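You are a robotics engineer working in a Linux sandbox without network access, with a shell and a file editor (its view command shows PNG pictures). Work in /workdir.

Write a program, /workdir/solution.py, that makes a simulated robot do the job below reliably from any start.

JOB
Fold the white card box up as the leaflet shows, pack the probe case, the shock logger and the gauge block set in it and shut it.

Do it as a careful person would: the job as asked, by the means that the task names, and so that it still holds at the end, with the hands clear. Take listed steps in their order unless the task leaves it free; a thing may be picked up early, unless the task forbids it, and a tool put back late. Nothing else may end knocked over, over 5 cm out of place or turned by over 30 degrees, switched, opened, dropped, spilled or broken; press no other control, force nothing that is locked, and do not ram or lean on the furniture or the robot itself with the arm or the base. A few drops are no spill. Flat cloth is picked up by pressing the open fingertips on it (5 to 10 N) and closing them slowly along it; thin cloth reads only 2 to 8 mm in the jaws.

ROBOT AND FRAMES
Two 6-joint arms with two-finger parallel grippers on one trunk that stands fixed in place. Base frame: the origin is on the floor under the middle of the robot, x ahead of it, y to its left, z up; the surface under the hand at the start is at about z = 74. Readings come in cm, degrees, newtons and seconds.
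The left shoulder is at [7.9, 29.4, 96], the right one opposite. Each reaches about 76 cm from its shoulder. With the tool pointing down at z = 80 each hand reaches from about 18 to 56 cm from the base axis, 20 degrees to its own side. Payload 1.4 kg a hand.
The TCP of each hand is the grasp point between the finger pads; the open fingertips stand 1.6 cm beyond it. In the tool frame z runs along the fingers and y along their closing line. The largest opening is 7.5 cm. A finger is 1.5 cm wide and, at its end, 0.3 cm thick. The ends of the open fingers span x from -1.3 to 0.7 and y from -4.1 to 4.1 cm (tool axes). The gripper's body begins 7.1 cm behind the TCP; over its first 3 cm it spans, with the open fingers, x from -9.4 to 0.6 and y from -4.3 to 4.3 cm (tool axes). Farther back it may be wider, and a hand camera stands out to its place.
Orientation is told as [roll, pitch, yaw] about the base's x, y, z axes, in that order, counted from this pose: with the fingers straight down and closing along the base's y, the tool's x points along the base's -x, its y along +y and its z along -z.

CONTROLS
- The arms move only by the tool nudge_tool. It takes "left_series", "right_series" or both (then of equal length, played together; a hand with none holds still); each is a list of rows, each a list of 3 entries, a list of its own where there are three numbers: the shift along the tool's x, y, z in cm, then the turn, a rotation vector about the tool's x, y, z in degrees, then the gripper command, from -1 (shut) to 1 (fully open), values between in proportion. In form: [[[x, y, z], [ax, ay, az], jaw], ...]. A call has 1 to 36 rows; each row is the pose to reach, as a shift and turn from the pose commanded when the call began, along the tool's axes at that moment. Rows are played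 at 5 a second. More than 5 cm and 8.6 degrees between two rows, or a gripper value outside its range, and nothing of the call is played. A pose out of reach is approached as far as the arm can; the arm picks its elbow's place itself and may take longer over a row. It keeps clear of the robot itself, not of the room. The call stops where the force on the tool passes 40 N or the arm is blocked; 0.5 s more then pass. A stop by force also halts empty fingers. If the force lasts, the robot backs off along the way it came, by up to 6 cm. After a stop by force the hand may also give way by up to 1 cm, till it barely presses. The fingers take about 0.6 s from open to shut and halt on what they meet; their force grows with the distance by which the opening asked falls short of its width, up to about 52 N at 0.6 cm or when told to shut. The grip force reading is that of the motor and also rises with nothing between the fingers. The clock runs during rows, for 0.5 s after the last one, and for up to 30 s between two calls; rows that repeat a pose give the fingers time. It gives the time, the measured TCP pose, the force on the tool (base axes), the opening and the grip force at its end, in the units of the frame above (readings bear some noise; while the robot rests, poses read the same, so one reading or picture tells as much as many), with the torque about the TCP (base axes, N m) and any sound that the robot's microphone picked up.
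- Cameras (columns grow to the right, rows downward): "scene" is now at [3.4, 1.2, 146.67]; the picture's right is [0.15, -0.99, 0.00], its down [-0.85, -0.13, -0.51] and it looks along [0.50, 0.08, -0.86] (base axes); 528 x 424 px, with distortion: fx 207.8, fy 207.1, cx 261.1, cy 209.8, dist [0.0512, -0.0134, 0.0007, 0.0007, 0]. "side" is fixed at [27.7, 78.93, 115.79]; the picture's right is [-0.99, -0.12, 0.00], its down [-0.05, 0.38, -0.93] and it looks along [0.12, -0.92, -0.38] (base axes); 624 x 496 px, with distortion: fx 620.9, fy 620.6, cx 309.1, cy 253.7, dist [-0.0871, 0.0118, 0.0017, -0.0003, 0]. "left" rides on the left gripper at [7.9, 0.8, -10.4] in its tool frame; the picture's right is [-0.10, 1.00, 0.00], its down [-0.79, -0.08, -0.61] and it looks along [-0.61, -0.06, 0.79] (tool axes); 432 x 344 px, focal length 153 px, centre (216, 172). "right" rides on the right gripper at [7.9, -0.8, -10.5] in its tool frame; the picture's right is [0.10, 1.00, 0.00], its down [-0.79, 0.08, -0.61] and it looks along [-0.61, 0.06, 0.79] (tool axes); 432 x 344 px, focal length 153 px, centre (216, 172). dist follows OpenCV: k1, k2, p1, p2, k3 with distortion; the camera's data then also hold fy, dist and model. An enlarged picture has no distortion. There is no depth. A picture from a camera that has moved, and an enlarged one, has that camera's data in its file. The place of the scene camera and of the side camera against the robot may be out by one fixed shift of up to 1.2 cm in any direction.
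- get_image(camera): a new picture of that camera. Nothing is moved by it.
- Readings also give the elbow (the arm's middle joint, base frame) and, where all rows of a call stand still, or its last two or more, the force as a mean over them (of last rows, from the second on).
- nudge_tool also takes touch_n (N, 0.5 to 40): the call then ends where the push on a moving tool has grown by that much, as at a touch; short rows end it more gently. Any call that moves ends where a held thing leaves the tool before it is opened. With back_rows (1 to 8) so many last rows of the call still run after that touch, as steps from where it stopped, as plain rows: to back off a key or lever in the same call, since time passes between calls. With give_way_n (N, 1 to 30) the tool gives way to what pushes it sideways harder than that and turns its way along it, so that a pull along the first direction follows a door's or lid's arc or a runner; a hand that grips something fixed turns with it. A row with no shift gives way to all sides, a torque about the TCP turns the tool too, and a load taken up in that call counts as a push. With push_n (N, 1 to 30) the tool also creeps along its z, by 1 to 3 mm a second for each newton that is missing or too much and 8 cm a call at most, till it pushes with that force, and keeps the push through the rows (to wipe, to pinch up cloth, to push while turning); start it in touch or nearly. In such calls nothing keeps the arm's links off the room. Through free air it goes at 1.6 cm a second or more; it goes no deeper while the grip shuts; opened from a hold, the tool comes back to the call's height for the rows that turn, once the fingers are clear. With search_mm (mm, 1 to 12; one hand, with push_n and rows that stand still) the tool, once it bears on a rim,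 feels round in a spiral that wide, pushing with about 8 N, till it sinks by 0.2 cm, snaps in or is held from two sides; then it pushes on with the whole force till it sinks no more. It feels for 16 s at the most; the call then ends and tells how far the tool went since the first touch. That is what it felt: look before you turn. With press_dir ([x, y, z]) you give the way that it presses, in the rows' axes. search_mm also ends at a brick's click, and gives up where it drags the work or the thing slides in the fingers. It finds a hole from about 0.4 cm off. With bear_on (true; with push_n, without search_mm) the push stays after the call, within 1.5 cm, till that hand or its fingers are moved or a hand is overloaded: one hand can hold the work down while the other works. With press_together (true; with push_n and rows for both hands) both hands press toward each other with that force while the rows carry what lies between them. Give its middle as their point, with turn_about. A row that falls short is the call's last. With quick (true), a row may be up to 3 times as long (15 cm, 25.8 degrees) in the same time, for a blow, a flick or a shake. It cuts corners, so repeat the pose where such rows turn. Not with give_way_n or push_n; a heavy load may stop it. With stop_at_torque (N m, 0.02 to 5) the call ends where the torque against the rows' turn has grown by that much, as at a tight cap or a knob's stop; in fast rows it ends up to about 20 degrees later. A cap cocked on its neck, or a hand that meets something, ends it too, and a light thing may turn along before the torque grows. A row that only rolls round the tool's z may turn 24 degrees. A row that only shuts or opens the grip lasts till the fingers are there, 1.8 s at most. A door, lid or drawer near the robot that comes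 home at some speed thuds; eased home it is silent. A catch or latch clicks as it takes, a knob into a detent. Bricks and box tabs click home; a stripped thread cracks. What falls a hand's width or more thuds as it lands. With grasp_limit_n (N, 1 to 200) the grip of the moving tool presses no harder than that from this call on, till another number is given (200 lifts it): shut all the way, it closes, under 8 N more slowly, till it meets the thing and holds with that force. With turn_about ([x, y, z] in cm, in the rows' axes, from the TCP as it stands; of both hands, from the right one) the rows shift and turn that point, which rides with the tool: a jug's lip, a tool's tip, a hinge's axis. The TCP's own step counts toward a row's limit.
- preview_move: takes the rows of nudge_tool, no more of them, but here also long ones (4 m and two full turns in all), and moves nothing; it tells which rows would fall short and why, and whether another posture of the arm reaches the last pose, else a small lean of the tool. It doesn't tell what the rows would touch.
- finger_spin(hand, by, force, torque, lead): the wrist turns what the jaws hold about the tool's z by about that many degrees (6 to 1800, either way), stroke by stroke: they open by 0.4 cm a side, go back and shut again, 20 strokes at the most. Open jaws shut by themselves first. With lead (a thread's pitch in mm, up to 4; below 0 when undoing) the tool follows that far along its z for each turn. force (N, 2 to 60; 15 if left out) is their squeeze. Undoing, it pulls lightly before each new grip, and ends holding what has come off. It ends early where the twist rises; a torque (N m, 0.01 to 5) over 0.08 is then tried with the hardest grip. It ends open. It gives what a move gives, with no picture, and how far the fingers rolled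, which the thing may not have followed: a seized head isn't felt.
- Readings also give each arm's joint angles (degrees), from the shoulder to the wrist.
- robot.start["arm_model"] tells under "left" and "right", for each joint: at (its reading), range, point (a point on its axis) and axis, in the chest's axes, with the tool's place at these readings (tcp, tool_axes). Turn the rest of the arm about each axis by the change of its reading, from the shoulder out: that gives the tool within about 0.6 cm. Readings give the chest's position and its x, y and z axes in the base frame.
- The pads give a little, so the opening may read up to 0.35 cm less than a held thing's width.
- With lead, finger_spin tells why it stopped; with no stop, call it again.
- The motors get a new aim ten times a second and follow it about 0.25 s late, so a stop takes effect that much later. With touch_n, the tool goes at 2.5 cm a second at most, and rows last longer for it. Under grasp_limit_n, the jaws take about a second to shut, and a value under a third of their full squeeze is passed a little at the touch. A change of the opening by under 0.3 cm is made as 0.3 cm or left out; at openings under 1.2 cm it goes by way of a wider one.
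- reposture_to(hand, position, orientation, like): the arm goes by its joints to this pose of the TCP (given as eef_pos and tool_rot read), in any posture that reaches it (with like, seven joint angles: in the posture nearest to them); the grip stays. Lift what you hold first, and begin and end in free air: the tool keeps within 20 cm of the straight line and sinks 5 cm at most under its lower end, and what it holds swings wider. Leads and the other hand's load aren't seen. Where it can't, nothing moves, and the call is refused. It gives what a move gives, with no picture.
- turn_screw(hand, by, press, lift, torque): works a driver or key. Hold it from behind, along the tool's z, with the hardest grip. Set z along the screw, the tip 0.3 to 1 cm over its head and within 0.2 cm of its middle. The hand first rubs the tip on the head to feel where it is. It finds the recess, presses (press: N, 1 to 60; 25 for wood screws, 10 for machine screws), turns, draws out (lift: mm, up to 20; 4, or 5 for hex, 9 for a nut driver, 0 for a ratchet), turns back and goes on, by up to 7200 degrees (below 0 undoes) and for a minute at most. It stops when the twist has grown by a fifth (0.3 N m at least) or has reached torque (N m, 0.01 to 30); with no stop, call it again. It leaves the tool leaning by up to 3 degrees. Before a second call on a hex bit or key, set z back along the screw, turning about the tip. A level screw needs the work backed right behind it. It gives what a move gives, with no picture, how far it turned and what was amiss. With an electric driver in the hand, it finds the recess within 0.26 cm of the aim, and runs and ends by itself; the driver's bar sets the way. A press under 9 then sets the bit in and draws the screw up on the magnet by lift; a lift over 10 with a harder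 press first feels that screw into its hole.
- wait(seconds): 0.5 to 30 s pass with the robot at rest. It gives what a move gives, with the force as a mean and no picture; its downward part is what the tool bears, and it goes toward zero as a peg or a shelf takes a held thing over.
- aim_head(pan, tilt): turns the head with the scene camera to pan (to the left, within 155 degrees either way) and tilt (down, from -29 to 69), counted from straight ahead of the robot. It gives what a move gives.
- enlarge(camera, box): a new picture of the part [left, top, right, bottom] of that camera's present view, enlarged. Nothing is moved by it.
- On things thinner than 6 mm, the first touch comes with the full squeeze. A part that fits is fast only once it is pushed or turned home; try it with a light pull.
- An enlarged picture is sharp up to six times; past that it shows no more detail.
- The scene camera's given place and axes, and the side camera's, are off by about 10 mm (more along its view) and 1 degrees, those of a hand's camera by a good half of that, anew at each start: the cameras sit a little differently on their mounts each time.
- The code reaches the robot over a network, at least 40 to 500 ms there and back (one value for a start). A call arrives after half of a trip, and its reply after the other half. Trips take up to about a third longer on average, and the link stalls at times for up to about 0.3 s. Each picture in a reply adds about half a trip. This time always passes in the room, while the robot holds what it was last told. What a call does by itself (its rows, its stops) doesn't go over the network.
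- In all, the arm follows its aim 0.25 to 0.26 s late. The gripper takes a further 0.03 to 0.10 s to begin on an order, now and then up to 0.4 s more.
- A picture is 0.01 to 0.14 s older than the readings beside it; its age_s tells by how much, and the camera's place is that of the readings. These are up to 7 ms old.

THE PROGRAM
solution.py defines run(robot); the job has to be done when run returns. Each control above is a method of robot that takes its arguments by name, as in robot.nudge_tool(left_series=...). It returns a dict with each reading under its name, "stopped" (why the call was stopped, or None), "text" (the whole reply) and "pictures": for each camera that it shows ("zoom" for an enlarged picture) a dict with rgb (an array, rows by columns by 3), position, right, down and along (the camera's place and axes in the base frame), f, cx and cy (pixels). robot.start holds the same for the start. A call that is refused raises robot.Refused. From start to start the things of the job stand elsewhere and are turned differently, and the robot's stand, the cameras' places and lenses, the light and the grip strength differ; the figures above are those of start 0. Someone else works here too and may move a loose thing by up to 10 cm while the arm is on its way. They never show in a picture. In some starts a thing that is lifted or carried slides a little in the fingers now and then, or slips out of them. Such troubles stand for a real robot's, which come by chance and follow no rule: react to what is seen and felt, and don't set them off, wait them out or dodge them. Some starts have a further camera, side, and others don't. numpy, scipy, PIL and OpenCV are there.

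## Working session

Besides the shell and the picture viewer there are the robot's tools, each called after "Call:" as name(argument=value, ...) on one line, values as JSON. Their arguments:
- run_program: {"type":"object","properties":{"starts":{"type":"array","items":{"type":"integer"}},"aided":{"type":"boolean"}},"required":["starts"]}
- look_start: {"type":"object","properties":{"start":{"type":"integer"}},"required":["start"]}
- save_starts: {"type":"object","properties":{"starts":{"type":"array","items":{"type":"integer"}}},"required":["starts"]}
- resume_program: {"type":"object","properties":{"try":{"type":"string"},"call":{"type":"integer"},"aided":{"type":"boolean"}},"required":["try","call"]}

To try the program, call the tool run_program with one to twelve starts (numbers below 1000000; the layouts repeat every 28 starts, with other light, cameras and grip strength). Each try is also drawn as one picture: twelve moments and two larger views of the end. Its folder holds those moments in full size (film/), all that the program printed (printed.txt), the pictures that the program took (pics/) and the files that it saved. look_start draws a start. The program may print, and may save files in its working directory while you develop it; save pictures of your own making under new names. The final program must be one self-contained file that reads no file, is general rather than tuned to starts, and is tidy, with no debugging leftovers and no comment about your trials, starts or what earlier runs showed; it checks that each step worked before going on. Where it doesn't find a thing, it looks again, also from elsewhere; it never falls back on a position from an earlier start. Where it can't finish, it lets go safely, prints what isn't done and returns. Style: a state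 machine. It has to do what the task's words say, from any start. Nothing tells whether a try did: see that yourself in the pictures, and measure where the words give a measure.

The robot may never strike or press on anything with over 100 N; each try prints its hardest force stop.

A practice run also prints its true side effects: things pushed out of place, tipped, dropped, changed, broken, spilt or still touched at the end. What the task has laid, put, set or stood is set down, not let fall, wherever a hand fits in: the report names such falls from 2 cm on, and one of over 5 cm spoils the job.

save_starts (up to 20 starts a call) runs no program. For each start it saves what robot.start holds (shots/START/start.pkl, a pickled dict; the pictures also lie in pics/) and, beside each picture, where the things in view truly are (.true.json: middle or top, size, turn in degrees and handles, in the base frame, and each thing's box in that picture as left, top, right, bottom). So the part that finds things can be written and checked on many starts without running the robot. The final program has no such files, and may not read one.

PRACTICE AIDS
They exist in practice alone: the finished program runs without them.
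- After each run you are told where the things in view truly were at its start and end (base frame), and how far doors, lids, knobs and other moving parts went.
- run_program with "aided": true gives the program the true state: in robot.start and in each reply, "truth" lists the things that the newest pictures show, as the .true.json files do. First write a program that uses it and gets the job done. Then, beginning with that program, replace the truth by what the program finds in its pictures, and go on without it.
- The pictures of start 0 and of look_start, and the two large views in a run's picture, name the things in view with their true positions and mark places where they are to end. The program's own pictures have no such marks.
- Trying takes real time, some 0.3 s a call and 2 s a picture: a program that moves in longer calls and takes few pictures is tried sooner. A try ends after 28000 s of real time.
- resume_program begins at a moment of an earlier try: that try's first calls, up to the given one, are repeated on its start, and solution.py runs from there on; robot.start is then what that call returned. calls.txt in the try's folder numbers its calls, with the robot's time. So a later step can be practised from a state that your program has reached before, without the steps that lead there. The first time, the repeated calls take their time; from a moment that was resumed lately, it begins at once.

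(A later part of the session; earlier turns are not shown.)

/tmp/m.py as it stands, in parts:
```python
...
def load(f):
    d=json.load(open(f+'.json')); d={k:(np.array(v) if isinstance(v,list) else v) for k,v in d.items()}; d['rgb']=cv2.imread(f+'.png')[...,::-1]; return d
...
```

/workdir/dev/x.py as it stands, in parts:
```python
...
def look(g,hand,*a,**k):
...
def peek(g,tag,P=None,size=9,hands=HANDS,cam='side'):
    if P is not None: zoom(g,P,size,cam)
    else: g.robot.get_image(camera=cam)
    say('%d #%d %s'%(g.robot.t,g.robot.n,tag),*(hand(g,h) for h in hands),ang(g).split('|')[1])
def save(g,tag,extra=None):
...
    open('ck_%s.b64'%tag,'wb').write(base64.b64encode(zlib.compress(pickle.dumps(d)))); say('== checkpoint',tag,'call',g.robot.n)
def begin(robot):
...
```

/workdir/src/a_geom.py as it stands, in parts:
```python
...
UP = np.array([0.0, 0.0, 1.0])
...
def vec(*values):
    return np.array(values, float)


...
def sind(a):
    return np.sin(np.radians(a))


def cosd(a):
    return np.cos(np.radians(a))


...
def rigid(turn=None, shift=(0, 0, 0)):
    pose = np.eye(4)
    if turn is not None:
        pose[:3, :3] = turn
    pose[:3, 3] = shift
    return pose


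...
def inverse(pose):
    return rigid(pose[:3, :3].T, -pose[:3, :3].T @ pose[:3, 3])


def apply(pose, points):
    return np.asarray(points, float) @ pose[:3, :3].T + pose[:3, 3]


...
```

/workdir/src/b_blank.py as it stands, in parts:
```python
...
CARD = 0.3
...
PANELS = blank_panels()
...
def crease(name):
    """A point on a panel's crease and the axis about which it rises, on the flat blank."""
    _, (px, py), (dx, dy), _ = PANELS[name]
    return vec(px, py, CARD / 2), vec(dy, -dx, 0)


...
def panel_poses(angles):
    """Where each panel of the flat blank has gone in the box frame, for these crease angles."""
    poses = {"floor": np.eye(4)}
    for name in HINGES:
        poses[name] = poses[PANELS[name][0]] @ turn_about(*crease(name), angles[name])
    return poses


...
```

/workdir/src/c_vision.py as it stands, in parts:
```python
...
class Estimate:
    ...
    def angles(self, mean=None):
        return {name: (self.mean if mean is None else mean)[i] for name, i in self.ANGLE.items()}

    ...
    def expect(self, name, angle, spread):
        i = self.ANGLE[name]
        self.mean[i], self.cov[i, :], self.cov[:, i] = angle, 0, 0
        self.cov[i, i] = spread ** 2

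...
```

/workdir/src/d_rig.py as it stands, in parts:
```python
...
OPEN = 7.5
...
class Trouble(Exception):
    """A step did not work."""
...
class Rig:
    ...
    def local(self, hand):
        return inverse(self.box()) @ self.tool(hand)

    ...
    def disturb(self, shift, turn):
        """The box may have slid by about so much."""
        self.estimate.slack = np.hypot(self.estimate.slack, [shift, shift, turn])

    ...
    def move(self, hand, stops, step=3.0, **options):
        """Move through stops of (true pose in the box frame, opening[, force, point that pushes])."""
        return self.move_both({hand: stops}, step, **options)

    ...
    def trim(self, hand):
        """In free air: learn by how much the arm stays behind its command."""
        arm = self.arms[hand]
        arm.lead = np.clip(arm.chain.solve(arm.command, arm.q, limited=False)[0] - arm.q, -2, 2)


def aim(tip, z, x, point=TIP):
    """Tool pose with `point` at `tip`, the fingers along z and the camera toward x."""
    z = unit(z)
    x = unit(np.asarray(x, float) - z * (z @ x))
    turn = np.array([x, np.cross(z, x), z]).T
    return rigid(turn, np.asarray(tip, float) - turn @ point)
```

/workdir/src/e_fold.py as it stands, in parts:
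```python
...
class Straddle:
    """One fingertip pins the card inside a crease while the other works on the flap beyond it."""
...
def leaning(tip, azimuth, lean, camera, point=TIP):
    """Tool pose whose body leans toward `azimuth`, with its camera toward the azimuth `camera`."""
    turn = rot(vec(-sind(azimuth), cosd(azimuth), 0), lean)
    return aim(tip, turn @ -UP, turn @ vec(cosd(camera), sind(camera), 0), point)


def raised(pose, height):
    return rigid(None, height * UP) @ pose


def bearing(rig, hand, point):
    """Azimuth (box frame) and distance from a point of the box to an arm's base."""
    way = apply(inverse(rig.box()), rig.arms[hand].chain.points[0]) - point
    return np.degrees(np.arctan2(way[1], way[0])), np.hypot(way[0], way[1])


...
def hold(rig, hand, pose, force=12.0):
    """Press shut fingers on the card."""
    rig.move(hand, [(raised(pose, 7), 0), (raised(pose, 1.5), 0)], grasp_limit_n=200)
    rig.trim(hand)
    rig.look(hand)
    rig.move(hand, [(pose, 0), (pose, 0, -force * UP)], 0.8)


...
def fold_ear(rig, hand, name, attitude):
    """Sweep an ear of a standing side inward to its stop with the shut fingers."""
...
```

```bash
cd /workdir && cat src/d_rig.py src/e_fold.py
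```

```text
# ---------------------------------------------------------------- the robot

HANDS = ("left", "right")
OTHER = {"left": "right", "right": "left"}
TABLE = 74.0
OPEN = 7.5
TIP = vec(0, 0, 1.6)
WRIST_HULL = np.array([(x, y, z) for x in (-8, 0) for y in (-4, 4) for z in (-9, -24)])
GIVE = vec(0.75, 0.75, 0.72, 4.0, 4.0, 4.0)  # degrees that each soft joint yields to 1 N m


class Trouble(Exception):
    """A step did not work."""


class Arm:
    """What is known of one arm: its kinematics, its last command and its camera's mount."""

    def __init__(self, name, start):
        self.name = name
        chest = rigid(np.array(start["chest axes"]).T, start["chest position"])
        self.chain = Chain(start["arm_model"][name], chest)
        self.mount_shift = np.zeros(3)
        self.lead = np.zeros(6)
        self.note(start)
        self.command, self.asked = self.pose, self.opening
        self.seen_at = self.q

    def note(self, reply):
        self.pose = from_reading(reply[self.name + "_eef_pos"], reply[self.name + "_tool_rot"])
        rough = np.array(reply[self.name + "_joint angles"])[Chain.JOINTS]
        self.q = self.chain.solve(self.pose, rough, limited=False)[0]
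        self.opening = reply[self.name + "_gripper_width"]
        self.grip = reply[self.name + "_finger_force"]
        self.force = np.array(reply.get(self.name + "_mean force", reply[self.name + "_wrist_force"]))


class Rig:
    """Moves the hands in the box's frame and keeps the estimate up to date from their cameras."""

    def __init__(self, robot):
        self.robot = robot
        self.arms = {hand: Arm(hand, robot.start) for hand in HANDS}
        self.estimate = Estimate(TABLE)

    def note(self, reply):
        if "left_eef_pos" in reply:
            for arm in self.arms.values():
                arm.note(reply)
        return reply

    def box(self):
        return self.estimate.box()

    def angle(self, name):
        return self.estimate.angles()[name]

    def error(self, hand):
        return self.estimate.mean[Estimate.ERROR[hand]]

    def tool(self, hand):
        """True pose of a tool in the base frame."""
        arm = self.arms[hand]
        return arm.chain.forward(arm.q + self.error(hand))[0]

    def local(self, hand):
        return inverse(self.box()) @ self.tool(hand)

    # -- seeing

    def hand_view(self, hand, picture):
        arm, view = self.arms[hand], View(picture)
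        view.source = hand
        view.mount = rigid(None, arm.mount_shift) @ inverse(arm.pose) @ view.reported
        for hull in hand_hulls(arm.opening):
            view.hide(view.mount, hull)
        q = arm.q

        def locate(error):
            tool, points, axes = arm.chain.forward(q + error)
            return tool @ view.mount, np.radians([twist(p, a) for p, a in zip(points, axes)])

        view.locate = locate
        return view

    def picture(self, hand):
        return self.hand_view(hand, self.note(self.robot.get_image(camera=hand))["pictures"][hand])

    def calibrate(self, hand):
        """Find where a hand's camera sits from the fingertips in its own picture."""
        arm, sightings = self.arms[hand], []
        view = self.hand_view(hand, self.robot.enlarge(camera=hand, box=[136, 96, 296, 224])["pictures"]["zoom"])
        for s in (1, -1):
            pixel = find_apex(view, view.mount, arm.opening, s)
            if pixel is None:
                return False
            sightings.append((view, view.mount, finger_apex(arm.opening, s), pixel))
        shift, misfit = mount_shift(sightings)
        arm.mount_shift = arm.mount_shift + shift
        return misfit < 0.08

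    def look(self, hand, unknown=None):
        """Fit the blank to a new picture. `unknown` gives bounds for creases that may be anywhere."""
        estimate, arm = self.estimate, self.arms[hand]
        view = self.picture(hand)
        other = self.arms[OTHER[hand]]
        for hull in hand_hulls(other.opening) + [WRIST_HULL]:
            view.hide(self.tool(hand) @ view.mount, apply(self.tool(other.name), hull))
        travel = np.abs(arm.q - arm.seen_at).max()
        estimate.loosen(Estimate.ERROR[hand], Estimate.JOINT_ERROR * min(0.3, 0.08 + travel / 200))
        arm.seen_at = arm.q
        return estimate.update(view, unknown or {})

    def disturb(self, shift, turn):
        """The box may have slid by about so much."""
        self.estimate.slack = np.hypot(self.estimate.slack, [shift, shift, turn])

    # -- moving

    def order(self, hand, pose, force=None, point=TIP):
        """The pose to command for a true pose (base frame) at which `point` pushes with `force`."""
        arm = self.arms[hand]
        q = arm.chain.solve(pose, arm.q, limited=False)[0]
        _, points, axes = arm.chain.forward(q)
        if force is not None:
            q = q + GIVE * (np.cross(axes, apply(pose, point) - points) @ force) / 100
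        return arm.chain.forward(q - self.error(hand) + arm.lead)[0]

    def play(self, rows, **options):
        """Play rows of (commanded pose, opening) for one or both hands. True if all were reached."""
        count = max(len(series) for series in rows.values())
        rows = {hand: series + series[-1:] * (count - len(series)) for hand, series in rows.items()}
        for first in range(0, count, 36):
            arguments = {}
            for hand, series in rows.items():
                back = inverse(self.arms[hand].command)
                arguments[hand + "_series"] = [
                    [(back @ pose)[:3, 3].tolist(), rotvec((back @ pose)[:3, :3]).tolist(),
                     float(np.clip(2 * opening / OPEN - 1, -1, 1))] for pose, opening in series[first:first + 36]]
            reply = self.note(self.robot.nudge_tool(**arguments, **options))
            reached = not reply["stopped"] and "out of reach" not in reply["text"]
            for hand, series in rows.items():
                arm = self.arms[hand]
                pose, arm.asked = series[first:first + 36][-1]
                arm.command = pose if reached else arm.pose
            if not reached:
                return False
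        return True

    def rows(self, hand, waypoints, step):
        """Short rows along straight lines through (commanded pose, opening) waypoints."""
        arm, series = self.arms[hand], []
        last, width = arm.command, arm.asked
        for pose, opening in waypoints:
            opening = width if opening is None else opening
            distance, angle = gap(last, pose)
            count = int(max(1, np.ceil(distance / step), np.ceil(angle / min(8.0, 4 * step))))
            series += [(blend(last, pose, k / count), width + (opening - width) * k / count)
                       for k in range(1, count + 1)]
            last, width = pose, opening
        return series

    def move(self, hand, stops, step=3.0, **options):
        """Move through stops of (true pose in the box frame, opening[, force, point that pushes])."""
        return self.move_both({hand: stops}, step, **options)

    def move_both(self, stops, step=3.0, **options):
        box, rows = self.box(), {}
        for hand, series in stops.items():
            waypoints = [(self.order(hand, box @ pose, *([box[:3, :3] @ load[0], *load[1:]] if load else [])), opening)
                         for pose, opening, *load in series]
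            rows[hand] = self.rows(hand, waypoints, step)
        return self.play(rows, **options)

    def trim(self, hand):
        """In free air: learn by how much the arm stays behind its command."""
        arm = self.arms[hand]
        arm.lead = np.clip(arm.chain.solve(arm.command, arm.q, limited=False)[0] - arm.q, -2, 2)


def aim(tip, z, x, point=TIP):
    """Tool pose with `point` at `tip`, the fingers along z and the camera toward x."""
    z = unit(z)
    x = unit(np.asarray(x, float) - z * (z @ x))
    turn = np.array([x, np.cross(z, x), z]).T
    return rigid(turn, np.asarray(tip, float) - turn @ point)



# ---------------------------------------------------------------- raising a flap that lies flat

class Straddle:
    """One fingertip pins the card inside a crease while the other works on the flap beyond it."""

    PRESS = 18.0

    def __init__(self, rig, hand, name, along, width, camera_side):
        self.rig, self.hand, self.name, self.width = rig, hand, name, width
        self.out = vec(*PANELS[name][2], 0)
        self.across = np.asarray(camera_side, float)
        self.origin = crease(name)[0] * (1, 1, 0) + along * np.abs(self.across)
        self.outer = np.sign(np.cross(-UP, self.across) @ self.out)

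    def pose(self, inset, height, roll, opening):
        tip = self.origin - inset * self.out + (height + 0.2 * sind(max(roll, 0))) * UP
        return aim(tip, sind(roll) * self.out - cosd(roll) * UP, self.across, vec(0, -self.outer * opening / 2, 1.6))

    def pinned(self, inset, roll, opening, jaw, share=0.0):
        """A stop that presses the inner tip down; `share` of the load goes to the outer one."""
        point = vec(0, self.outer * opening * (share - 0.5), 1.6)
        return self.pose(inset, CARD, roll, opening), jaw, -self.PRESS * UP, point

    def inset(self):
        tip = vec(0, -self.outer * self.rig.arms[self.hand].opening / 2, 1.6)
        return (self.origin - apply(self.rig.local(self.hand), tip)) @ self.out

    def hover(self, bounds=None):
        self.rig.move(self.hand, [(self.pose(6.0, 7.5, 0, OPEN), OPEN)], grasp_limit_n=200)
        self.rig.look(self.hand, bounds and {self.name: bounds})

    def stroke(self):
        """Straddle the flap, squeeze it and roll about the inner tip, once."""
        rig, hand, arm = self.rig, self.hand, self.rig.arms[self.hand]
        angle = max(rig.angle(self.name) + self.slope(), 0.0)
        flat, steep = angle < 4, angle > 50
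        reach = self.width * cosd(angle)
        inset = min(4.4, OPEN - reach - (0.7 if flat else 1.1))
        start = -2.3 if angle < 20 else 0.0
        end, squeeze = (25.0, 18.0) if flat else (25.0, 20.0) if steep else (38.0, 11.0)
        low = 0.8 + self.width * sind(angle)
        rig.move(hand, [(self.pose(inset, low + 2.0, start, OPEN), OPEN), (self.pose(inset, low, start, OPEN), OPEN)], 2.0)
        rig.trim(hand)
        rig.look(hand)
        down = self.pinned(inset, start, OPEN, OPEN, 0.25 * flat)
        rig.move(hand, [(self.pose(inset, CARD, start, OPEN), OPEN), down], 0.8)
        inset = self.inset()
        span = inset + reach
        if steep:
            stops = [self.pinned(inset, roll, opening, 0)
                     for roll, opening in ((8, 7.0), (16, 6.0), (end, 4.8)) + ((end, 3.4),) * 6]
        else:
            stops = [(down[0], 0, *down[2:]), self.pinned(inset, start, span, 0, 0.25 * flat)]
            for roll in np.linspace(start, end, int((end - start) / 7.5) + 2)[1:]:
                stops.append(self.pinned(inset, roll, span - 1.5 * (roll / 38) ** 2, 0))
            stops += stops[-1:]
        whole = rig.move(hand, stops, 3.0, grasp_limit_n=squeeze)
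        self.held('held')
        if whole and 18 < angle <= 50 and arm.opening > 1:
            inset = self.inset()
            rig.move(hand, [self.pinned(inset, end, opening, 0) for opening in (3.5, 2.5) + (1.5,) * 5],
                     3.0, grasp_limit_n=30)
            self.held('pinched')
        inset, opening = self.inset(), arm.opening
        rig.move(hand, [(self.pose(inset, 0.6, end, opening), opening)] * 2
                 + [(self.pose(inset, 0.9, end, OPEN), OPEN)] * 3
                 + [(self.pose(inset + 1.5, 5.0, end * 0.7, OPEN), OPEN)], 3.0)
        rig.disturb(1.0, 3.0)
        return 0, 90

    def slope(self):
        return self.rig.angle("top") if self.name == "inner" else 0.0

    def lift(self, goal):
        self.hover()
        for _ in range(8):
            if self.rig.angle(self.name) + self.slope() >= goal:
                return
            self.hover(self.stroke())
        raise Trouble("the %s does not rise" % self.name)


# ---------------------------------------------------------------- two hands

def leaning(tip, azimuth, lean, camera, point=TIP):
    """Tool pose whose body leans toward `azimuth`, with its camera toward the azimuth `camera`."""
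    turn = rot(vec(-sind(azimuth), cosd(azimuth), 0), lean)
    return aim(tip, turn @ -UP, turn @ vec(cosd(camera), sind(camera), 0), point)


def raised(pose, height):
    return rigid(None, height * UP) @ pose


def bearing(rig, hand, point):
    """Azimuth (box frame) and distance from a point of the box to an arm's base."""
    way = apply(inverse(rig.box()), rig.arms[hand].chain.points[0]) - point
    return np.degrees(np.arctan2(way[1], way[0])), np.hypot(way[0], way[1])


def drag(rig, hand, goal):
    """Slide the blank to a pose on the table with both fingertips pressed on its floor."""
    for _ in range(4):
        shift, turn = gap(rig.box(), goal)
        if shift < 1.2 and turn < 3:
            return
        camera = bearing(rig, hand, np.zeros(3))[0]
        spot = leaning(vec(0, 0, CARD), camera, 0, camera)
        rig.move(hand, [(raised(spot, 7), OPEN), (raised(spot, 2), OPEN)], grasp_limit_n=200)
        rig.trim(hand)
        rig.look(hand)
        step = inverse(rig.box()) @ goal
        pull = 4 * unit(step[:3, 3] + 1e-6) * min(1.0, shift / 2)
        stops = [(blend(np.eye(4), step, share) @ spot, OPEN, pull - 12 * UP) for share in (0.25, 0.5, 0.75, 1)]
        rig.move(hand, [(spot, OPEN), (spot, OPEN, -12 * UP)] + stops
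                 + [(step @ spot, OPEN, -4 * UP), (raised(step @ spot, 1), OPEN), (raised(step @ spot, 7), OPEN)], 1.2)
        rig.estimate.mean[Estimate.BOX] = goal[0, 3], goal[1, 3], np.degrees(np.arctan2(goal[1, 0], goal[0, 0]))
        rig.disturb(1.5, 5)
        rig.look(hand)


def hold(rig, hand, pose, force=12.0):
    """Press shut fingers on the card."""
    rig.move(hand, [(raised(pose, 7), 0), (raised(pose, 1.5), 0)], grasp_limit_n=200)
    rig.trim(hand)
    rig.look(hand)
    rig.move(hand, [(pose, 0), (pose, 0, -force * UP)], 0.8)


def blade_reach(turn, direction, dip):
    """How far the shut fingers stand out from their tip in a direction, up to a height above it."""
    t = np.linspace(0, 4, 17)
    edges = [np.c_[x, s * y, -t] for x, y in ((0.6 + 0 * t, 0.27 + 0.155 * t), (-0.55 - 0.93 * t, 0.3 + 0 * t))
             for s in (1, -1)]
    points = np.vstack(edges) @ turn.T
    return (points[points[:, 2] <= dip] @ direction).max()


def fold_ear(rig, hand, name, attitude):
    """Sweep an ear of a standing side inward to its stop with the shut fingers."""
    end, side = np.sign(PANELS[name][1][0]), 1 if name.endswith("+") else -1

    def pose(angle, clearance=0.0):
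        ear = panel_poses({**rig.estimate.angles(), name: angle})[name]
        inward = ear[:3, 2]
        tip = apply(ear, vec(end * (EAR_X + 3.6), side * (FLOOR_Y + 2.5), 0))
        tip -= inward * (blade_reach(attitude[:3, :3], inward, 2.2) + clearance)
        return rigid(None, tip) @ attitude

    first = rig.angle(name)
    rig.move(hand, [(raised(pose(first, 1.2), 6), 0), (raised(pose(first, 1.2), 3.5), 0)], grasp_limit_n=200)
    rig.trim(hand)
    rig.look(hand)
    sweep = [(pose(angle), 0) for angle in np.arange(135, first, -12)[::-1]]
    rig.move(hand, [(pose(first, 1.2), 0)] + sweep + [(pose(135, -0.9), 0)] * 2, 1.2)
    fold_ear.held(name)
    rig.move(hand, [(pose(115), 0), (pose(95), 0), (raised(pose(80), 1), 0), (raised(pose(75), 7), 0)], 1.5)
    rig.disturb(0.3, 1)
    rig.look(hand, {name: (20, 110)})


def roll_front(rig, hand, pitch=15.0):
    """Raise the front wall, roll its inner wall over the ears and squeeze the tabs home."""
    hook = rig.angle("top") + rig.angle("inner")
    inner_finger = -np.sign(np.cross(-UP, (0, 1, 0))[0])

    def stop(front, hook, lean, opening, push=0.0, offset=(0, 0)):
        top = min(0.75 * hook, 90)
        inner = panel_poses({**rig.estimate.angles(), "front": front, "top": top, "inner": hook - top})["inner"]
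        tip = apply(inner, vec(INNER_X + 2.9, 0, 0)) + vec(offset[0], 0, offset[1])
        turn = rot((0, 1, 0), lean) @ rot((-1, 0, 0), pitch)
        point = vec(0, inner_finger * (opening / 2 + 0.27 * (opening == 0)), 1.6)
        return aim(tip, turn @ -UP, turn @ vec(0, 1, 0), point), opening, push * inner[:3, 2], point

    low = 0.45 - apply(stop(0, hook, 45, 0)[0], TIP)[2]
    rig.move(hand, [stop(0, hook, 45, 0, 0, (4, 9)), stop(0, hook, 45, 0, 0, (2.6, 2.5))], grasp_limit_n=200)
    rig.trim(hand)
    rig.look(hand)
    rig.move(hand, [stop(0, hook, 45, 0, 0, (2.6, low)), stop(0, hook, 45, 0, 0, (0.6, low))], 0.8)
    for tag, series in (
            ("60", [(4, 35, 45, 0, 1), (10, 45, 43, 0, 2), (22, 60, 40, 0, 2.5)]),
            ("90", [(36, 75, 36, 0, 2.5), (48, 90, 30, 0, 3)]),
            ("105", [(54, 98, 26, 3, 3), (58, 106, 24, 5.5, 4)]),
            ("120", [(66, 120, 22, 5.5, 6)]),
            ("135", [(73, 135, 18, 4.5, 7)]),
            ("150", [(81, 150, 10, 3.0, 7)]),
            ("165", [(87, 165, 4, 1.9, 5)]),
            ("180", [(90, 180, 0, 1.0, 0)])):
        stops = [stop(*a) for a in series]
        rig.move(hand, stops, 0.7)
        roll_front.held(tag + ' %s' % apply(stops[-1][0], stops[-1][3]).round(1))
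    end = stop(90, 180, 0, 1.0)[0]
    rig.move(hand, [(end, 0, -5 * UP)] * 4, 0.5)
    roll_front.held("shut")
    rig.move(hand, [(end, 3)] * 2 + [(raised(end, 7), 3)], 1.5)
    roll_front.held("free")
```

```bash
cd /workdir && cat dev/x.py dev/build.sh dev/l2.sh dev/ll.sh dev/last.sh; cat /tmp/e.py
```

```text
# ---- experiment helpers
import pickle, base64, zlib
np.set_printoptions(precision=2,suppress=True,linewidth=200)
LOG=open('log.txt','w')
def say(*a): print(*a,file=LOG); LOG.flush()
SHORT={'right side':'side+','left side':'side-','right front ear':'front ear+','left front ear':'front ear-','right back ear':'back ear+','left back ear':'back ear-','front wall':'front','wall top':'top','inner wall':'inner','back wall':'back','lid':'lid','lid flap':'flap','right lid wing':'wing+','left lid wing':'wing-'}
ABB={'side+':'s+','side-':'s-','front ear+':'fe+','front ear-':'fe-','back ear+':'be+','back ear-':'be-','front':'F','top':'T','inner':'I','back':'B','lid':'L','flap':'fl','wing+':'w+','wing-':'w-'}
class Spy:
    def __init__(s,robot): s.rb=robot; s.start=robot.start; s.Refused=robot.Refused; s.T={}; s.t=0; s.n=0; s.fresh=set(); s.see(robot.start); s.pics={}
    def see(s,r):
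        if r.get('truth'): s.fresh=set()
        for t in r.get('truth') or []:
            n=t['name'].replace('white card box ',''); s.T[SHORT.get(n,n)]=t; s.fresh.add(SHORT.get(n,n))
        s.t=r.get('t',s.t)
    def __getattr__(s,n):
        def f(**k):
            r=getattr(s.rb,n)(**k); s.n+=1; s.see(r); s.pics.update(r.get('pictures') or {})
            m=[l for l in r.get('text','').split('\n') if not l.startswith(('t:','left_','right_','chest','head pan','taken','stops so far','left joints allow','right joints allow','truth')) and 'times; it has' not in l and 'as much as was asked' not in l and l.strip()]
            if m: say('   >>',' / '.join(m)[:200])
            return r
        return f
def ang(g,names=None):
    T=g.robot.T; A=g.estimate.angles(); x,y,yaw=g.estimate.mean[:3]
    if 'white card box' not in T: return 'box %.1f %.1f y%d | '%(x,y,yaw)+' '.join('%s=%d'%(ABB[n],round(A[n])) for n in (names or HINGES) if abs(A[n])>1.5)
    b=T['white card box']
    return 'box %.1f %.1f y%d t%d (%+.1f %+.1f %+d)| '%(*b['centre'][:2],b['yaw']%360-90,b['tilt'],x-b['centre'][0],y-b['centre'][1],round(wrap(yaw-b['yaw']+90)))+' '.join('%s=%d%s%s'%(ABB[n],round(T[n]['now']),'' if n in g.robot.fresh else '?','(%d)'%round(A[n]) if abs(A[n]-T[n]['now'])>3 else '') for n in (names or HINGES) if n in T and (abs(T[n]['now'])>2.5 or abs(A[n])>3))
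def zoom(g,P,size=9,cam='side'):
    rb=g.robot
    if cam not in rb.pics: rb.get_image(camera=cam)
    v=View(rb.pics[cam]); c,d=v.project(v.reported,apply(g.box(),P)); w=size*v.f/d; H,W=v.light.shape
    rb.enlarge(camera=cam,box=[int(max(0,c[0]-w)),int(max(0,c[1]-w*.8)),int(min(W,c[0]+w)),int(min(H,c[1]+w*.8))])
def from_truth(g,box=True):
    T=g.robot.T; b=T['white card box']; E=g.estimate
    if box: E.mean[:3]=b['centre'][0],b['centre'][1],b['yaw']%360-90; E.cov[:3,:]=0; E.cov[:,:3]=0; E.cov[:3,:3]=np.diag([.01,.01,.2])
    for n in HINGES:
        if n in g.robot.fresh: E.expect(n,T[n]['now'],0.5)
_look=Rig.look
def look(g,hand,*a,**k):
    r=_look(g,hand,*a,**k); say('%d #%d look %s m%.2f/%d'%(g.robot.t,g.robot.n,hand[0],*r),ang(g)); return r
Rig.look=look
def tbox(g):
    b=g.robot.T.get('white card box')
    return planar(*b['centre'][:2],74,b['yaw']-90) if b else g.box()
def hand(g,h):
    a=g.arms[h]; L=inverse(tbox(g))@g.tool(h); return '%s tips %s %s w%.1f g%.0f F%s'%(h[0],*(np.round(apply(L,vec(0,k*a.opening/2,1.6)),1) for k in (1,-1)),a.opening,a.grip,np.round(a.force@g.box()[:3,:3]).astype(int))
def peek(g,tag,P=None,size=9,hands=HANDS,cam='side'):
    if P is not None: zoom(g,P,size,cam)
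    else: g.robot.get_image(camera=cam)
    say('%d #%d %s'%(g.robot.t,g.robot.n,tag),*(hand(g,h) for h in hands),ang(g).split('|')[1])
def save(g,tag,extra=None):
    d=dict(arms={h:{k:v for k,v in a.__dict__.items() if k!='chain'} for h,a in g.arms.items()},slack=g.estimate.slack,mean=g.estimate.mean,cov=g.estimate.cov,start=g.robot.start0,n=g.robot.n,T=g.robot.T,extra=extra)
    open('ck_%s.b64'%tag,'wb').write(base64.b64encode(zlib.compress(pickle.dumps(d)))); say('== checkpoint',tag,'call',g.robot.n)
def begin(robot):
    rb=Spy(robot); rb.extra=None
    if CK:
        d=pickle.loads(zlib.decompress(base64.b64decode(CK))); rb.start=d['start']; rb.start0=d['start']; g=Rig(rb); rb.n=d['n']; rb.T=d['T']; rb.extra=d['extra']
        for h,a in g.arms.items(): a.__dict__.update(d['arms'][h])
        g.estimate.mean,g.estimate.cov=d['mean'],d['cov']; g.estimate.slack=d['slack']; return g
    rb.start0={k:v for k,v in robot.start.items() if k not in('pictures','truth','text')}
    return Rig(rb)
#!/bin/bash
# usage: build.sh [run_number tag]
cd /workdir
cat src/[a-x]_*.py dev/x.py /tmp/e.py > solution.py
if [ -n "$1" ]; then R=$(ls -d runs/$1* | head -1); echo "CK='$(cat $R/ck_$2.b64)'" >> solution.py; echo $R $(grep "== checkpoint $2 " $R/log.txt); else echo "CK=None" >> solution.py; fi
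python3 -m py_compile solution.py
#!/bin/bash
/workdir/dev/ll.sh ${1:-190} 400 | awk '!/look/ || p!~/look/ {print} {p=$0}' | tail -${2:-60}
#!/bin/bash
R=$(ls -d /workdir/runs/* | tail -1); cut -c1-${1:-230} $R/log.txt | tail -${2:-60}
#!/bin/bash
# usage: last.sh cols width pattern [every]
R=$(ls -d /workdir/runs/* | tail -1); cd $R/pics
F=$(ls *${3:-zoom}*.png | grep -v '^000' | awk -v e=${4:-1} 'NR%e==0 || e==1' | tail -${5:-24})
python3 /workdir/dev/mont.py /tmp/a.png $1 $2 $F
def run(robot):
    g=begin(robot); rb=g.robot; h='right'; a=g.arms[h]
    def crush(s,Fs,R=3.2,dd=5.2):
        s.hover()
        def at(th,dd,F=0,pin=12):
            o=vec(R*cosd(th)+.15*sind(th),.15+R*sind(th)-.15*cosd(th)); d=o-[-dd,.3]; w=np.linalg.norm(d); roll=np.degrees(np.arctan2(d[1],d[0]))
            return s.pose(dd,CARD,roll,w),w,-(F+pin)*UP,vec(0,s.outer*w*(F/(F+pin)-.5),1.6)
        g.move(h,[(s.pose(dd-.6,7,0,OPEN),OPEN),(s.pose(dd-.6,5.6,0,OPEN),OPEN)],2); g.trim(h); g.look(h)
        g.move(h,[(s.pose(dd-.6,1.5,8,OPEN),OPEN),(s.pose(dd,CARD,12,OPEN),OPEN),s.pinned(dd,12,OPEN,OPEN)],1,grasp_limit_n=200)
        dd=s.inset()
        g.move(h,[s.pinned(dd,18,6.8,6.8),at(95,dd,0,16),at(108,dd,1,15),at(122,dd,2,14),at(135,dd,4,12)],.7); peek(g,'135',s.origin+UP,7,[h])
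        for F,roll,w in Fs:
            p=(s.pose(dd,CARD,roll,w),w,-F*UP,vec(0,s.outer*w/2,1.6))
            g.move(h,[p],.5); peek(g,'F%d'%F,s.origin+UP,7,[h])
        g.move(h,[(p[0],p[1]),(s.pose(dd,.9,30,OPEN),OPEN),(s.pose(dd,.9,30,OPEN),OPEN),(s.pose(dd+1,5,20,OPEN),OPEN)],1); g.disturb(1,3)
        s.hover((30,110))
    crush(Straddle(g,h,'side+',-2,4.9,[-1,0,0]),[(14,25,2.8),(14,15,2.6),(20,8,2.6)])
    crush(Straddle(g,h,'side-',-2,4.9,[-1,0,0]),[(14,25,2.8),(14,15,2.6),(20,8,2.6)])
    save(g,'sides')
```

```bash
cd /workdir && ls; ls runs | tail -5; ls shots/0 shots/0/pics; python3 -c "
import json
t=json.load(open('shots/0/pics/000_scene.true.json'))
print(type(t))
for x in (t if isinstance(t,list) else t.get('things',[])): print(json.dumps(x)[:330])
"
```

```text
__pycache__
dev
pics
runs
shots
solution.py
src
start0
032_start0
033_start0
034_start0
035_start0
036_start0
shots/0:
pics
start.pkl

shots/0/pics:
000_left.json
000_left.png
000_left.true.json
000_right.json
000_right.png
000_right.true.json
000_scene.json
000_scene.png
000_scene.true.json
000_side.json
000_side.png
000_side.true.json
<class 'dict'>
{"name": "white card box", "centre": [39.1, -13.5, 74.1], "size": [18.3, 16.3, 0.3], "yaw": 180.0, "tilt": 0, "foot_top_z": [74.0, 74.3], "box": [286, 213, 330, 258]}
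{"name": "probe case", "centre": [40.9, 23.1, 75.4], "size": [11.5, 3.4, 2.0], "yaw": -91.0, "tilt": 0, "foot_top_z": [74.4, 76.4], "box": [202, 208, 233, 221]}
{"name": "white card box inside", "top": [39.1, -13.7, 74.3], "size": [15.6, 12.6], "yaw": 180.0}
{"name": "shock logger", "centre": [33.2, 22.9, 75.4], "size": [7.5, 4.2, 2.0], "yaw": -84.0, "tilt": 0, "foot_top_z": [74.4, 76.4], "box": [202, 226, 223, 238]}
{"name": "gauge block set", "centre": [48.6, 23.4, 75.3], "size": [7.0, 4.6, 1.9], "yaw": -86.0, "tilt": 0, "foot_top_z": [74.4, 76.3], "box": [212, 192, 230, 205]}
{"name": "white card box right front ear", "centre": [27.6, -2.6, 74.1], "handles": [[28.0, -0.4, 74.1]], "moves": "turns", "axis": [1.0, -0.01, 0.0], "pivot": [27.5, -5.6, 74.1], "now": -0.0, "shut_open": [90.0, 0.0], "box": [269, 249, 287, 264]}
{"name": "white card box right side", "centre": [27.5, -13.4, 74.1], "moves": "turns", "axis": [0.01, 1.0, 0.0], "pivot": [30.0, -13.4, 74.1], "now": 0.0, "shut_open": [90.0, 0.0], "box": [285, 252, 331, 272]}
{"name": "white card box front wall", "centre": [39.2, -2.9, 74.1], "moves": "turns", "axis": [1.0, -0.01, 0.0], "pivot": [39.2, -5.3, 74.1], "now": -0.0, "shut_open": [90.0, 0.0], "box": [272, 211, 288, 252]}
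{"name": "white card box wall top", "centre": [39.2, -0.1, 74.1], "moves": "turns", "axis": [1.0, -0.01, 0.0], "pivot": [39.2, -0.4, 74.1], "now": -0.0, "shut_open": [90.0, 0.0], "box": [271, 233, 275, 248]}
{"name": "goods tray", "centre": [40.9, 23.1, 74.5], "size": [17.0, 25.0, 1.0], "yaw": -88.0, "tilt": 0, "foot_top_z": [74.0, 75.0], "box": [188, 188, 243, 247]}
{"name": "white card box inner wall", "centre": [39.2, 2.7, 74.1], "handles": [[39.3, 4.3, 74.1]], "moves": "turns", "axis": [1.0, -0.01, 0.0], "pivot": [39.2, 0.3, 74.1], "now": 0.0, "shut_open": [90.0, 0.0], "box": [258, 207, 273, 248]}
{"name": "white card box right back ear", "centre": [27.4, -24.0, 74.1], "handles": [[27.8, -26.1, 74.1]], "moves": "turns", "axis": [-1.0, 0.01, 0.0], "pivot": [27.4, -21.2, 74.1], "now": 0.0, "shut_open": [90.0, 0.0], "box": [330, 259, 347, 273]}
{"name": "white card box back wall", "centre": [39.0, -24.1, 74.1], "moves": "turns", "axis": [-1.0, 0.01, 0.0], "pivot": [39.0, -21.6, 74.1], "now": -0.0, "shut_open": [90.0, 0.0], "box": [330, 215, 345, 261]}
{"name": "white card box left front ear", "centre": [50.8, -2.8, 74.1], "handles": [[49.8, -0.6, 74.1]], "moves": "turns", "axis": [1.0, -0.01, 0.0], "pivot": [50.8, -5.8, 74.1], "now": -0.0, "shut_open": [90.0, 0.0]}
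{"name": "white card box left side", "centre": [50.7, -13.6, 74.1], "moves": "turns", "axis": [-0.01, -1.0, 0.0], "pivot": [48.3, -13.6, 74.1], "now": 0.0, "shut_open": [90.0, 0.0], "box": [321, 203, 329, 215]}
{"name": "white card box right lid wing", "centre": [28.3, -34.4, 74.1], "handles": [[26.9, -35.6, 74.1]], "moves": "turns", "axis": [0.01, 1.0, 0.0], "pivot": [30.2, -34.1, 74.1], "now": 0.0, "shut_open": [90.0, 0.0], "box": [347, 259, 389, 278]}
```

View /workdir/start0/pics/000_side.png

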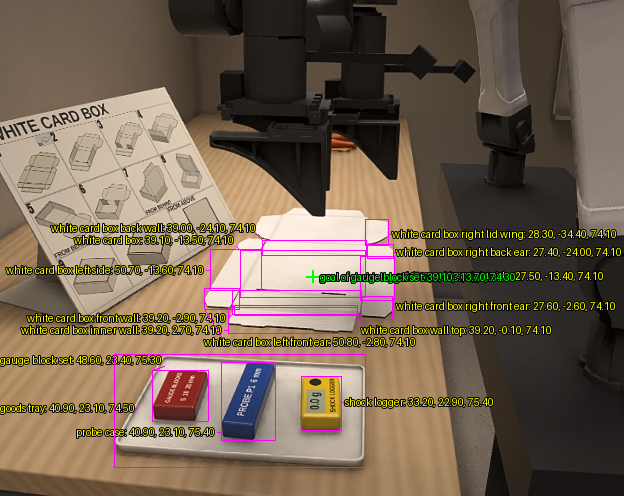

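```bash
cd /workdir
python3 - <<'EOF'
s=open('src/e_fold.py').read()
a=s.index('class Straddle'); b=s.index('# ---------------------------------------------------------------- two hands')
new='''class Straddle:
    """One fingertip pins the card inside a crease while the other works on the flap beyond it."""

    PRESS = 18.0

    def __init__(self, rig, hand, name, along, width, camera_side, pitch=0.0, room=5.2):
        self.rig, self.hand, self.name, self.width, self.room = rig, hand, name, width, room
        self.out = vec(*PANELS[name][2], 0)
        self.across = np.asarray(camera_side, float)
        self.origin = crease(name)[0] * (1, 1, 0) + along * np.abs(self.across)
        self.outer = np.sign(np.cross(-UP, self.across) @ self.out)
        self.pitch = pitch

    def pose(self, inset, height, roll, opening):
        tip = self.origin - inset * self.out + (height + 0.2 * sind(max(roll, 0)) + 0.55 * sind(abs(self.pitch))) * UP
        down = sind(roll) * self.out - cosd(roll) * UP
        return aim(tip, cosd(self.pitch) * down - sind(self.pitch) * self.across, self.across,
                   vec(0, -self.outer * opening / 2, 1.6))

    def pinned(self, inset, roll, opening, jaw, share=0.0):
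        """A stop that presses the inner tip down; `share` of the load goes to the outer one."""
        point = vec(0, self.outer * opening * (share - 0.5), 1.6)
        return self.pose(inset, CARD, roll, opening), jaw, -self.PRESS * UP, point

    def inset(self):
        tip = vec(0, -self.outer * self.rig.arms[self.hand].opening / 2, 1.6)
        return (self.origin - apply(self.rig.local(self.hand), tip)) @ self.out

    def angle(self):
        """How steeply the flap stands, from its crease to its edge."""
        poses = panel_poses(self.rig.estimate.angles())
        last = "inner" if self.name == "top" else self.name
        edge = apply(inverse(poses[PANELS[self.name][0]]) @ poses[last],
                     self.origin + self.width * self.out + CARD / 2 * UP) - self.origin
        return max(np.degrees(np.arctan2(edge[2] - CARD / 2, edge @ self.out)), 0.0)

    def hover(self, bounds=None):
        self.rig.move(self.hand, [(self.pose(min(6.0, self.room), 7.5, 0, OPEN), OPEN)], grasp_limit_n=200)
        if bounds and self.name == "top":
            self.rig.estimate.expect("inner", self.rig.angle("inner"), 12.0)
        self.rig.look(self.hand, bounds and {self.name: bounds})

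    def approach(self, inset, height, roll):
        self.rig.move(self.hand, [(self.pose(inset, height + lift, roll, OPEN), OPEN) for lift in (2.0, 0.0)], 2.0)
        self.rig.trim(self.hand)
        self.rig.look(self.hand)

    def stroke(self):
        """Straddle the flap, squeeze it and roll about the inner tip, once."""
        rig, hand, arm = self.rig, self.hand, self.rig.arms[self.hand]
        angle = self.angle()
        flat = angle < 4
        reach = self.width * cosd(angle)
        inset = min(4.4, self.room, OPEN - reach - (0.7 if flat else 1.1))
        start = -2.3 if angle < 20 else 0.0
        end, squeeze = (25.0, 18.0) if flat else (38.0, 11.0)
        self.approach(inset, 0.8 + self.width * sind(angle), start)
        down = self.pinned(inset, start, OPEN, OPEN, 0.25 * flat)
        rig.move(hand, [(self.pose(inset, CARD, start, OPEN), OPEN), down], 0.8)
        inset = self.inset()
        span = inset + reach
        stops = [(down[0], 0, *down[2:]), self.pinned(inset, start, span, 0, 0.25 * flat)]
        for roll in np.linspace(start, end, int((end - start) / 7.5) + 2)[1:]:
            stops.append(self.pinned(inset, roll, span - 1.5 * (roll / 38) ** 2, 0))
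        whole = rig.move(hand, stops + stops[-1:], 3.0, grasp_limit_n=squeeze)
        DBG(self, 'held')
        if whole and angle > 18 and arm.opening > 1:
            inset = self.inset()
            rig.move(hand, [self.pinned(inset, end, opening, 0) for opening in (3.5, 2.5) + (1.5,) * 5],
                     3.0, grasp_limit_n=30)
            DBG(self, 'pinched')
        inset, opening = self.inset(), arm.opening
        rig.move(hand, [(self.pose(inset, 0.6, end, opening), opening)] * 2
                 + [(self.pose(inset, 0.9, end, OPEN), OPEN)] * 3
                 + [(self.pose(inset + 1.5, 5.0, end * 0.7, OPEN), OPEN)], 3.0)
        rig.disturb(1.0, 3.0)

    def overbend(self, final=135.0):
        """Push a flap that stands steeply over to its stop, so that it springs back to nearly upright."""
        rig, hand = self.rig, self.hand
        radius, angle = 0.65 * self.width, self.angle()
        landing = min(self.room - 0.6, OPEN - self.width * cosd(angle) - 1.1)
        self.approach(landing, 0.8 + self.width, 0)
        rig.move(hand, [(self.pose(landing, 1.5, 8, OPEN), OPEN), (self.pose(self.room, CARD, 12, OPEN), OPEN),
                        self.pinned(self.room, 12, OPEN, OPEN)], 1.0, grasp_limit_n=200)
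        inset = self.inset()

        def bent(angle, push, pin):
            way = vec(inset + radius * cosd(angle) + 0.15 * sind(angle), radius * sind(angle) - 0.15 * cosd(angle) - 0.15)
            opening, roll = np.linalg.norm(way), np.degrees(np.arctan2(way[1], way[0]))
            point = vec(0, self.outer * opening * (push / (push + pin) - 0.5), 1.6)
            return self.pose(inset, CARD, roll, opening), opening, -(push + pin) * UP, point

        stops = [self.pinned(inset, 18, inset + 1.6, inset + 1.6),
                 bent(95, 0, 16), bent(108, 1, 15), bent(122, 2, 14), bent(135, 4, 12)]
        rig.move(hand, stops, 0.7)
        DBG(self, '135')
        opening = max(inset - radius * cosd(180 - final) - 0.2, 1.0)
        stops = [(self.pose(inset, CARD, roll, opening), opening, -14 * UP, vec(0, self.outer * opening / 2, 1.6))
                 for roll in (25, 15)]
        rig.move(hand, stops, 0.5)
        DBG(self, 'crushed')
        rig.move(hand, [stops[-1][:2]] + [(self.pose(inset, 0.9, 30, OPEN), OPEN)] * 2
                 + [(self.pose(inset + 1, 5, 20, OPEN), OPEN)], 1.0)
        rig.disturb(1.0, 3.0)

    def fold(self, goal, final=135.0):
        self.hover()
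        for _ in range(9):
            if self.angle() >= goal:
                return
            if self.angle() < 48:
                self.stroke()
            else:
                self.overbend(final)
            self.hover((0, 111))
        raise Trouble("the %s does not rise" % self.name)


'''
s=s[:a]+new+s[b:]
s=s[:s.index('def roll_front')].replace("fold_ear.held(name)","DBG(None, name)")
open('src/e_fold.py','w').write(s)
EOF
cat >> dev/x.py <<'EOF'
def DBG(*a): pass
EOF
cat > /tmp/e.py <<'EOF'
def run(robot):
    global DBG
    g=begin(robot); rb=g.robot
    hold(g,'right',leaning([-6,0,CARD],180,30,120))
    az=bearing(g,'left',vec(10,0,0))[0]
    for n in ('front ear+','front ear-'): fold_ear(g,'left',n,leaning([0,0,0],az,25,az) if 0 else leaning([0,0,0],az,12,az))
    p=g.local('right'); g.move('right',[(raised(p,9),0),(rigid(None,(-18,0,12))@p,0)])
    save(g,'ears')
    DBG=lambda s,t: peek(g,t,vec(11,0,2),8,['left'])
    Straddle(g,'left','top',1.5,5.23,[0,1,0],pitch=6,room=3.8).fold(76,150)
    save(g,'hook')
EOF
dev/build.sh 036 sides
```

```text
runs/036_start0 == checkpoint sides call 128
```

Call:
resume_program(try="036_start0", call=128, aided=true)

```text
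start 0: the program crashed; ended at 438 s after 93 calls; force stops 2, the hardest at 44 N; side effects: none; picture: runs/037_start0/film.png
truly, at the start (base frame, cm): white card box middle [39.1, -13.5, 74.1], turned 180.0 degrees; probe case middle [40.9, 23.1, 75.4], turned -91.0 degrees; white card box inside top [39.1, -13.7, 74.3], turned 180.0 degrees; shock logger middle [33.2, 22.9, 75.4], turned -84.0 degrees; gauge block set middle [48.6, 23.4, 75.3], turned -86.0 degrees; white card box right front ear middle [27.6, -2.6, 74.1], turned to -0.0 degrees (shut 90.0, open 0.0); white card box right side middle [27.5, -13.4, 74.1], turned to 0.0 degrees (shut 90.0, open 0.0); white card box front wall middle [39.2, -2.9, 74.1], turned to -0.0 degrees (shut 90.0, open 0.0); white card box wall top middle [39.2, -0.1, 74.1], turned to -0.0 degrees (shut 90.0, open 0.0); goods tray middle [40.9, 23.1, 74.5], turned -88.0 degrees; white card box inner wall middle [39.2, 2.7, 74.1], turned to 0.0 degrees (shut 90.0, open 0.0); white card box right back ear middle [27.4, -24.0, 74.1], turned to 0.0 degrees (shut 90.0, open 0.0); white card box back wall middle [39.0, -24.1, 74.1], turned to -0.0 degrees (shut 90.0, open 0.0); white card box left front ear middle [50.8, -2.8, 74.1], turned to -0.0 degrees (shut 90.0, open 0.0); white card box left side middle [50.7, -13.6, 74.1], turned to 0.0 degrees (shut 90.0, open 0.0); white card box right lid wing middle [28.3, -34.4, 74.1], turned to 0.0 degrees (shut 90.0, open 0.0)
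truly, at the end (base frame, cm): white card box middle [37.7, -11.7, 74.2], turned -180.0 degrees; probe case middle [40.9, 23.1, 75.4], turned -91.0 degrees; white card box inside top [37.7, -11.9, 74.3], turned -180.0 degrees; shock logger middle [33.2, 22.9, 75.4], turned -84.0 degrees; gauge block set middle [48.6, 23.4, 75.3], turned -86.0 degrees; white card box inner wall middle [37.7, 3.0, 76.7], turned to 27.7 degrees (shut 90.0, open 0.0); white card box wall top middle [37.7, 1.7, 74.4], turned to 34.9 degrees (shut 90.0, open 0.0); white card box front wall middle [37.7, -1.1, 74.2], turned to 0.0 degrees (shut 90.0, open 0.0); white card box right front ear middle [28.1, -0.9, 76.6], turned to 1.0 degrees (shut 90.0, open 0.0); white card box left front ear middle [47.7, -0.9, 76.5], turned to -1.2 degrees (shut 90.0, open 0.0); white card box lid flap middle [37.8, -42.1, 74.2], turned to 0.0 degrees (shut 90.0, open 0.0); white card box right side middle [28.1, -11.7, 76.6], turned to 78.4 degrees (shut 90.0, open 0.0); white card box lid middle [37.7, -32.4, 74.1], turned to 0.0 degrees (shut 90.0, open 0.0); white card box left lid wing middle [48.3, -32.7, 74.2], turned to 0.4 degrees (shut 90.0, open 0.0); white card box left side middle [47.7, -11.7, 76.5], turned to 72.0 degrees (shut 90.0, open 0.0); white card box right lid wing middle [27.2, -32.7, 74.2], turned to 0.1 degrees (shut 90.0, open 0.0)
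truly, parts that move: white card box right front ear turns from 90 (shut) to 0 (open) degrees: -0 at the start, -0.8 to 1.2 on the way, 1 at the end; white card box right side turns from 90 (shut) to 0 (open) degrees: 0 at the start, 0 to 134.6 on the way, 78.4 at the end; white card box front wall turns from 90 (shut) to 0 (open) degrees: -0 at the start, -0.4 to 0.4 on the way, 0 at the end; white card box wall top turns from 90 (shut) to 0 (open) degrees: -0 at the start, -0 to 66.9 on the way, 34.9 at the end; white card box inner wall turns from 90 (shut) to 0 (open) degrees: 0 at the start, -1.1 to 54.6 on the way, 27.7 at the end; white card box right back ear turns from 90 (shut) to 0 (open) degrees: 0 at the start, -1 to 0.1 on the way, -1 at the end; white card box back wall turns from 90 (shut) to 0 (open) degrees: -0 at the start, -0 to 0.1 on the way, -0 at the end; white card box left front ear turns from 90 (shut) to 0 (open) degrees: -0 at the start, -1.5 to -0 on the way, -1.2 at the end
Traceback (most recent call last):
  File "solution.py", line 1041, in run
    Straddle(g,'left','top',1.5,5.23,[0,1,0],pitch=6,room=3.8).fold(76,150)
    ~~~~~~~~~~~~~~~~~~~~~~~~~~~~~~~~~~~~~~~~~~~~~~~~~~~~~~~~~~~~~~~^^^^^^^^
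  File "solution.py", line 887, in fold
    raise Trouble("the %s does not rise" % self.name)
<run_path>.Trouble: the top does not rise
```

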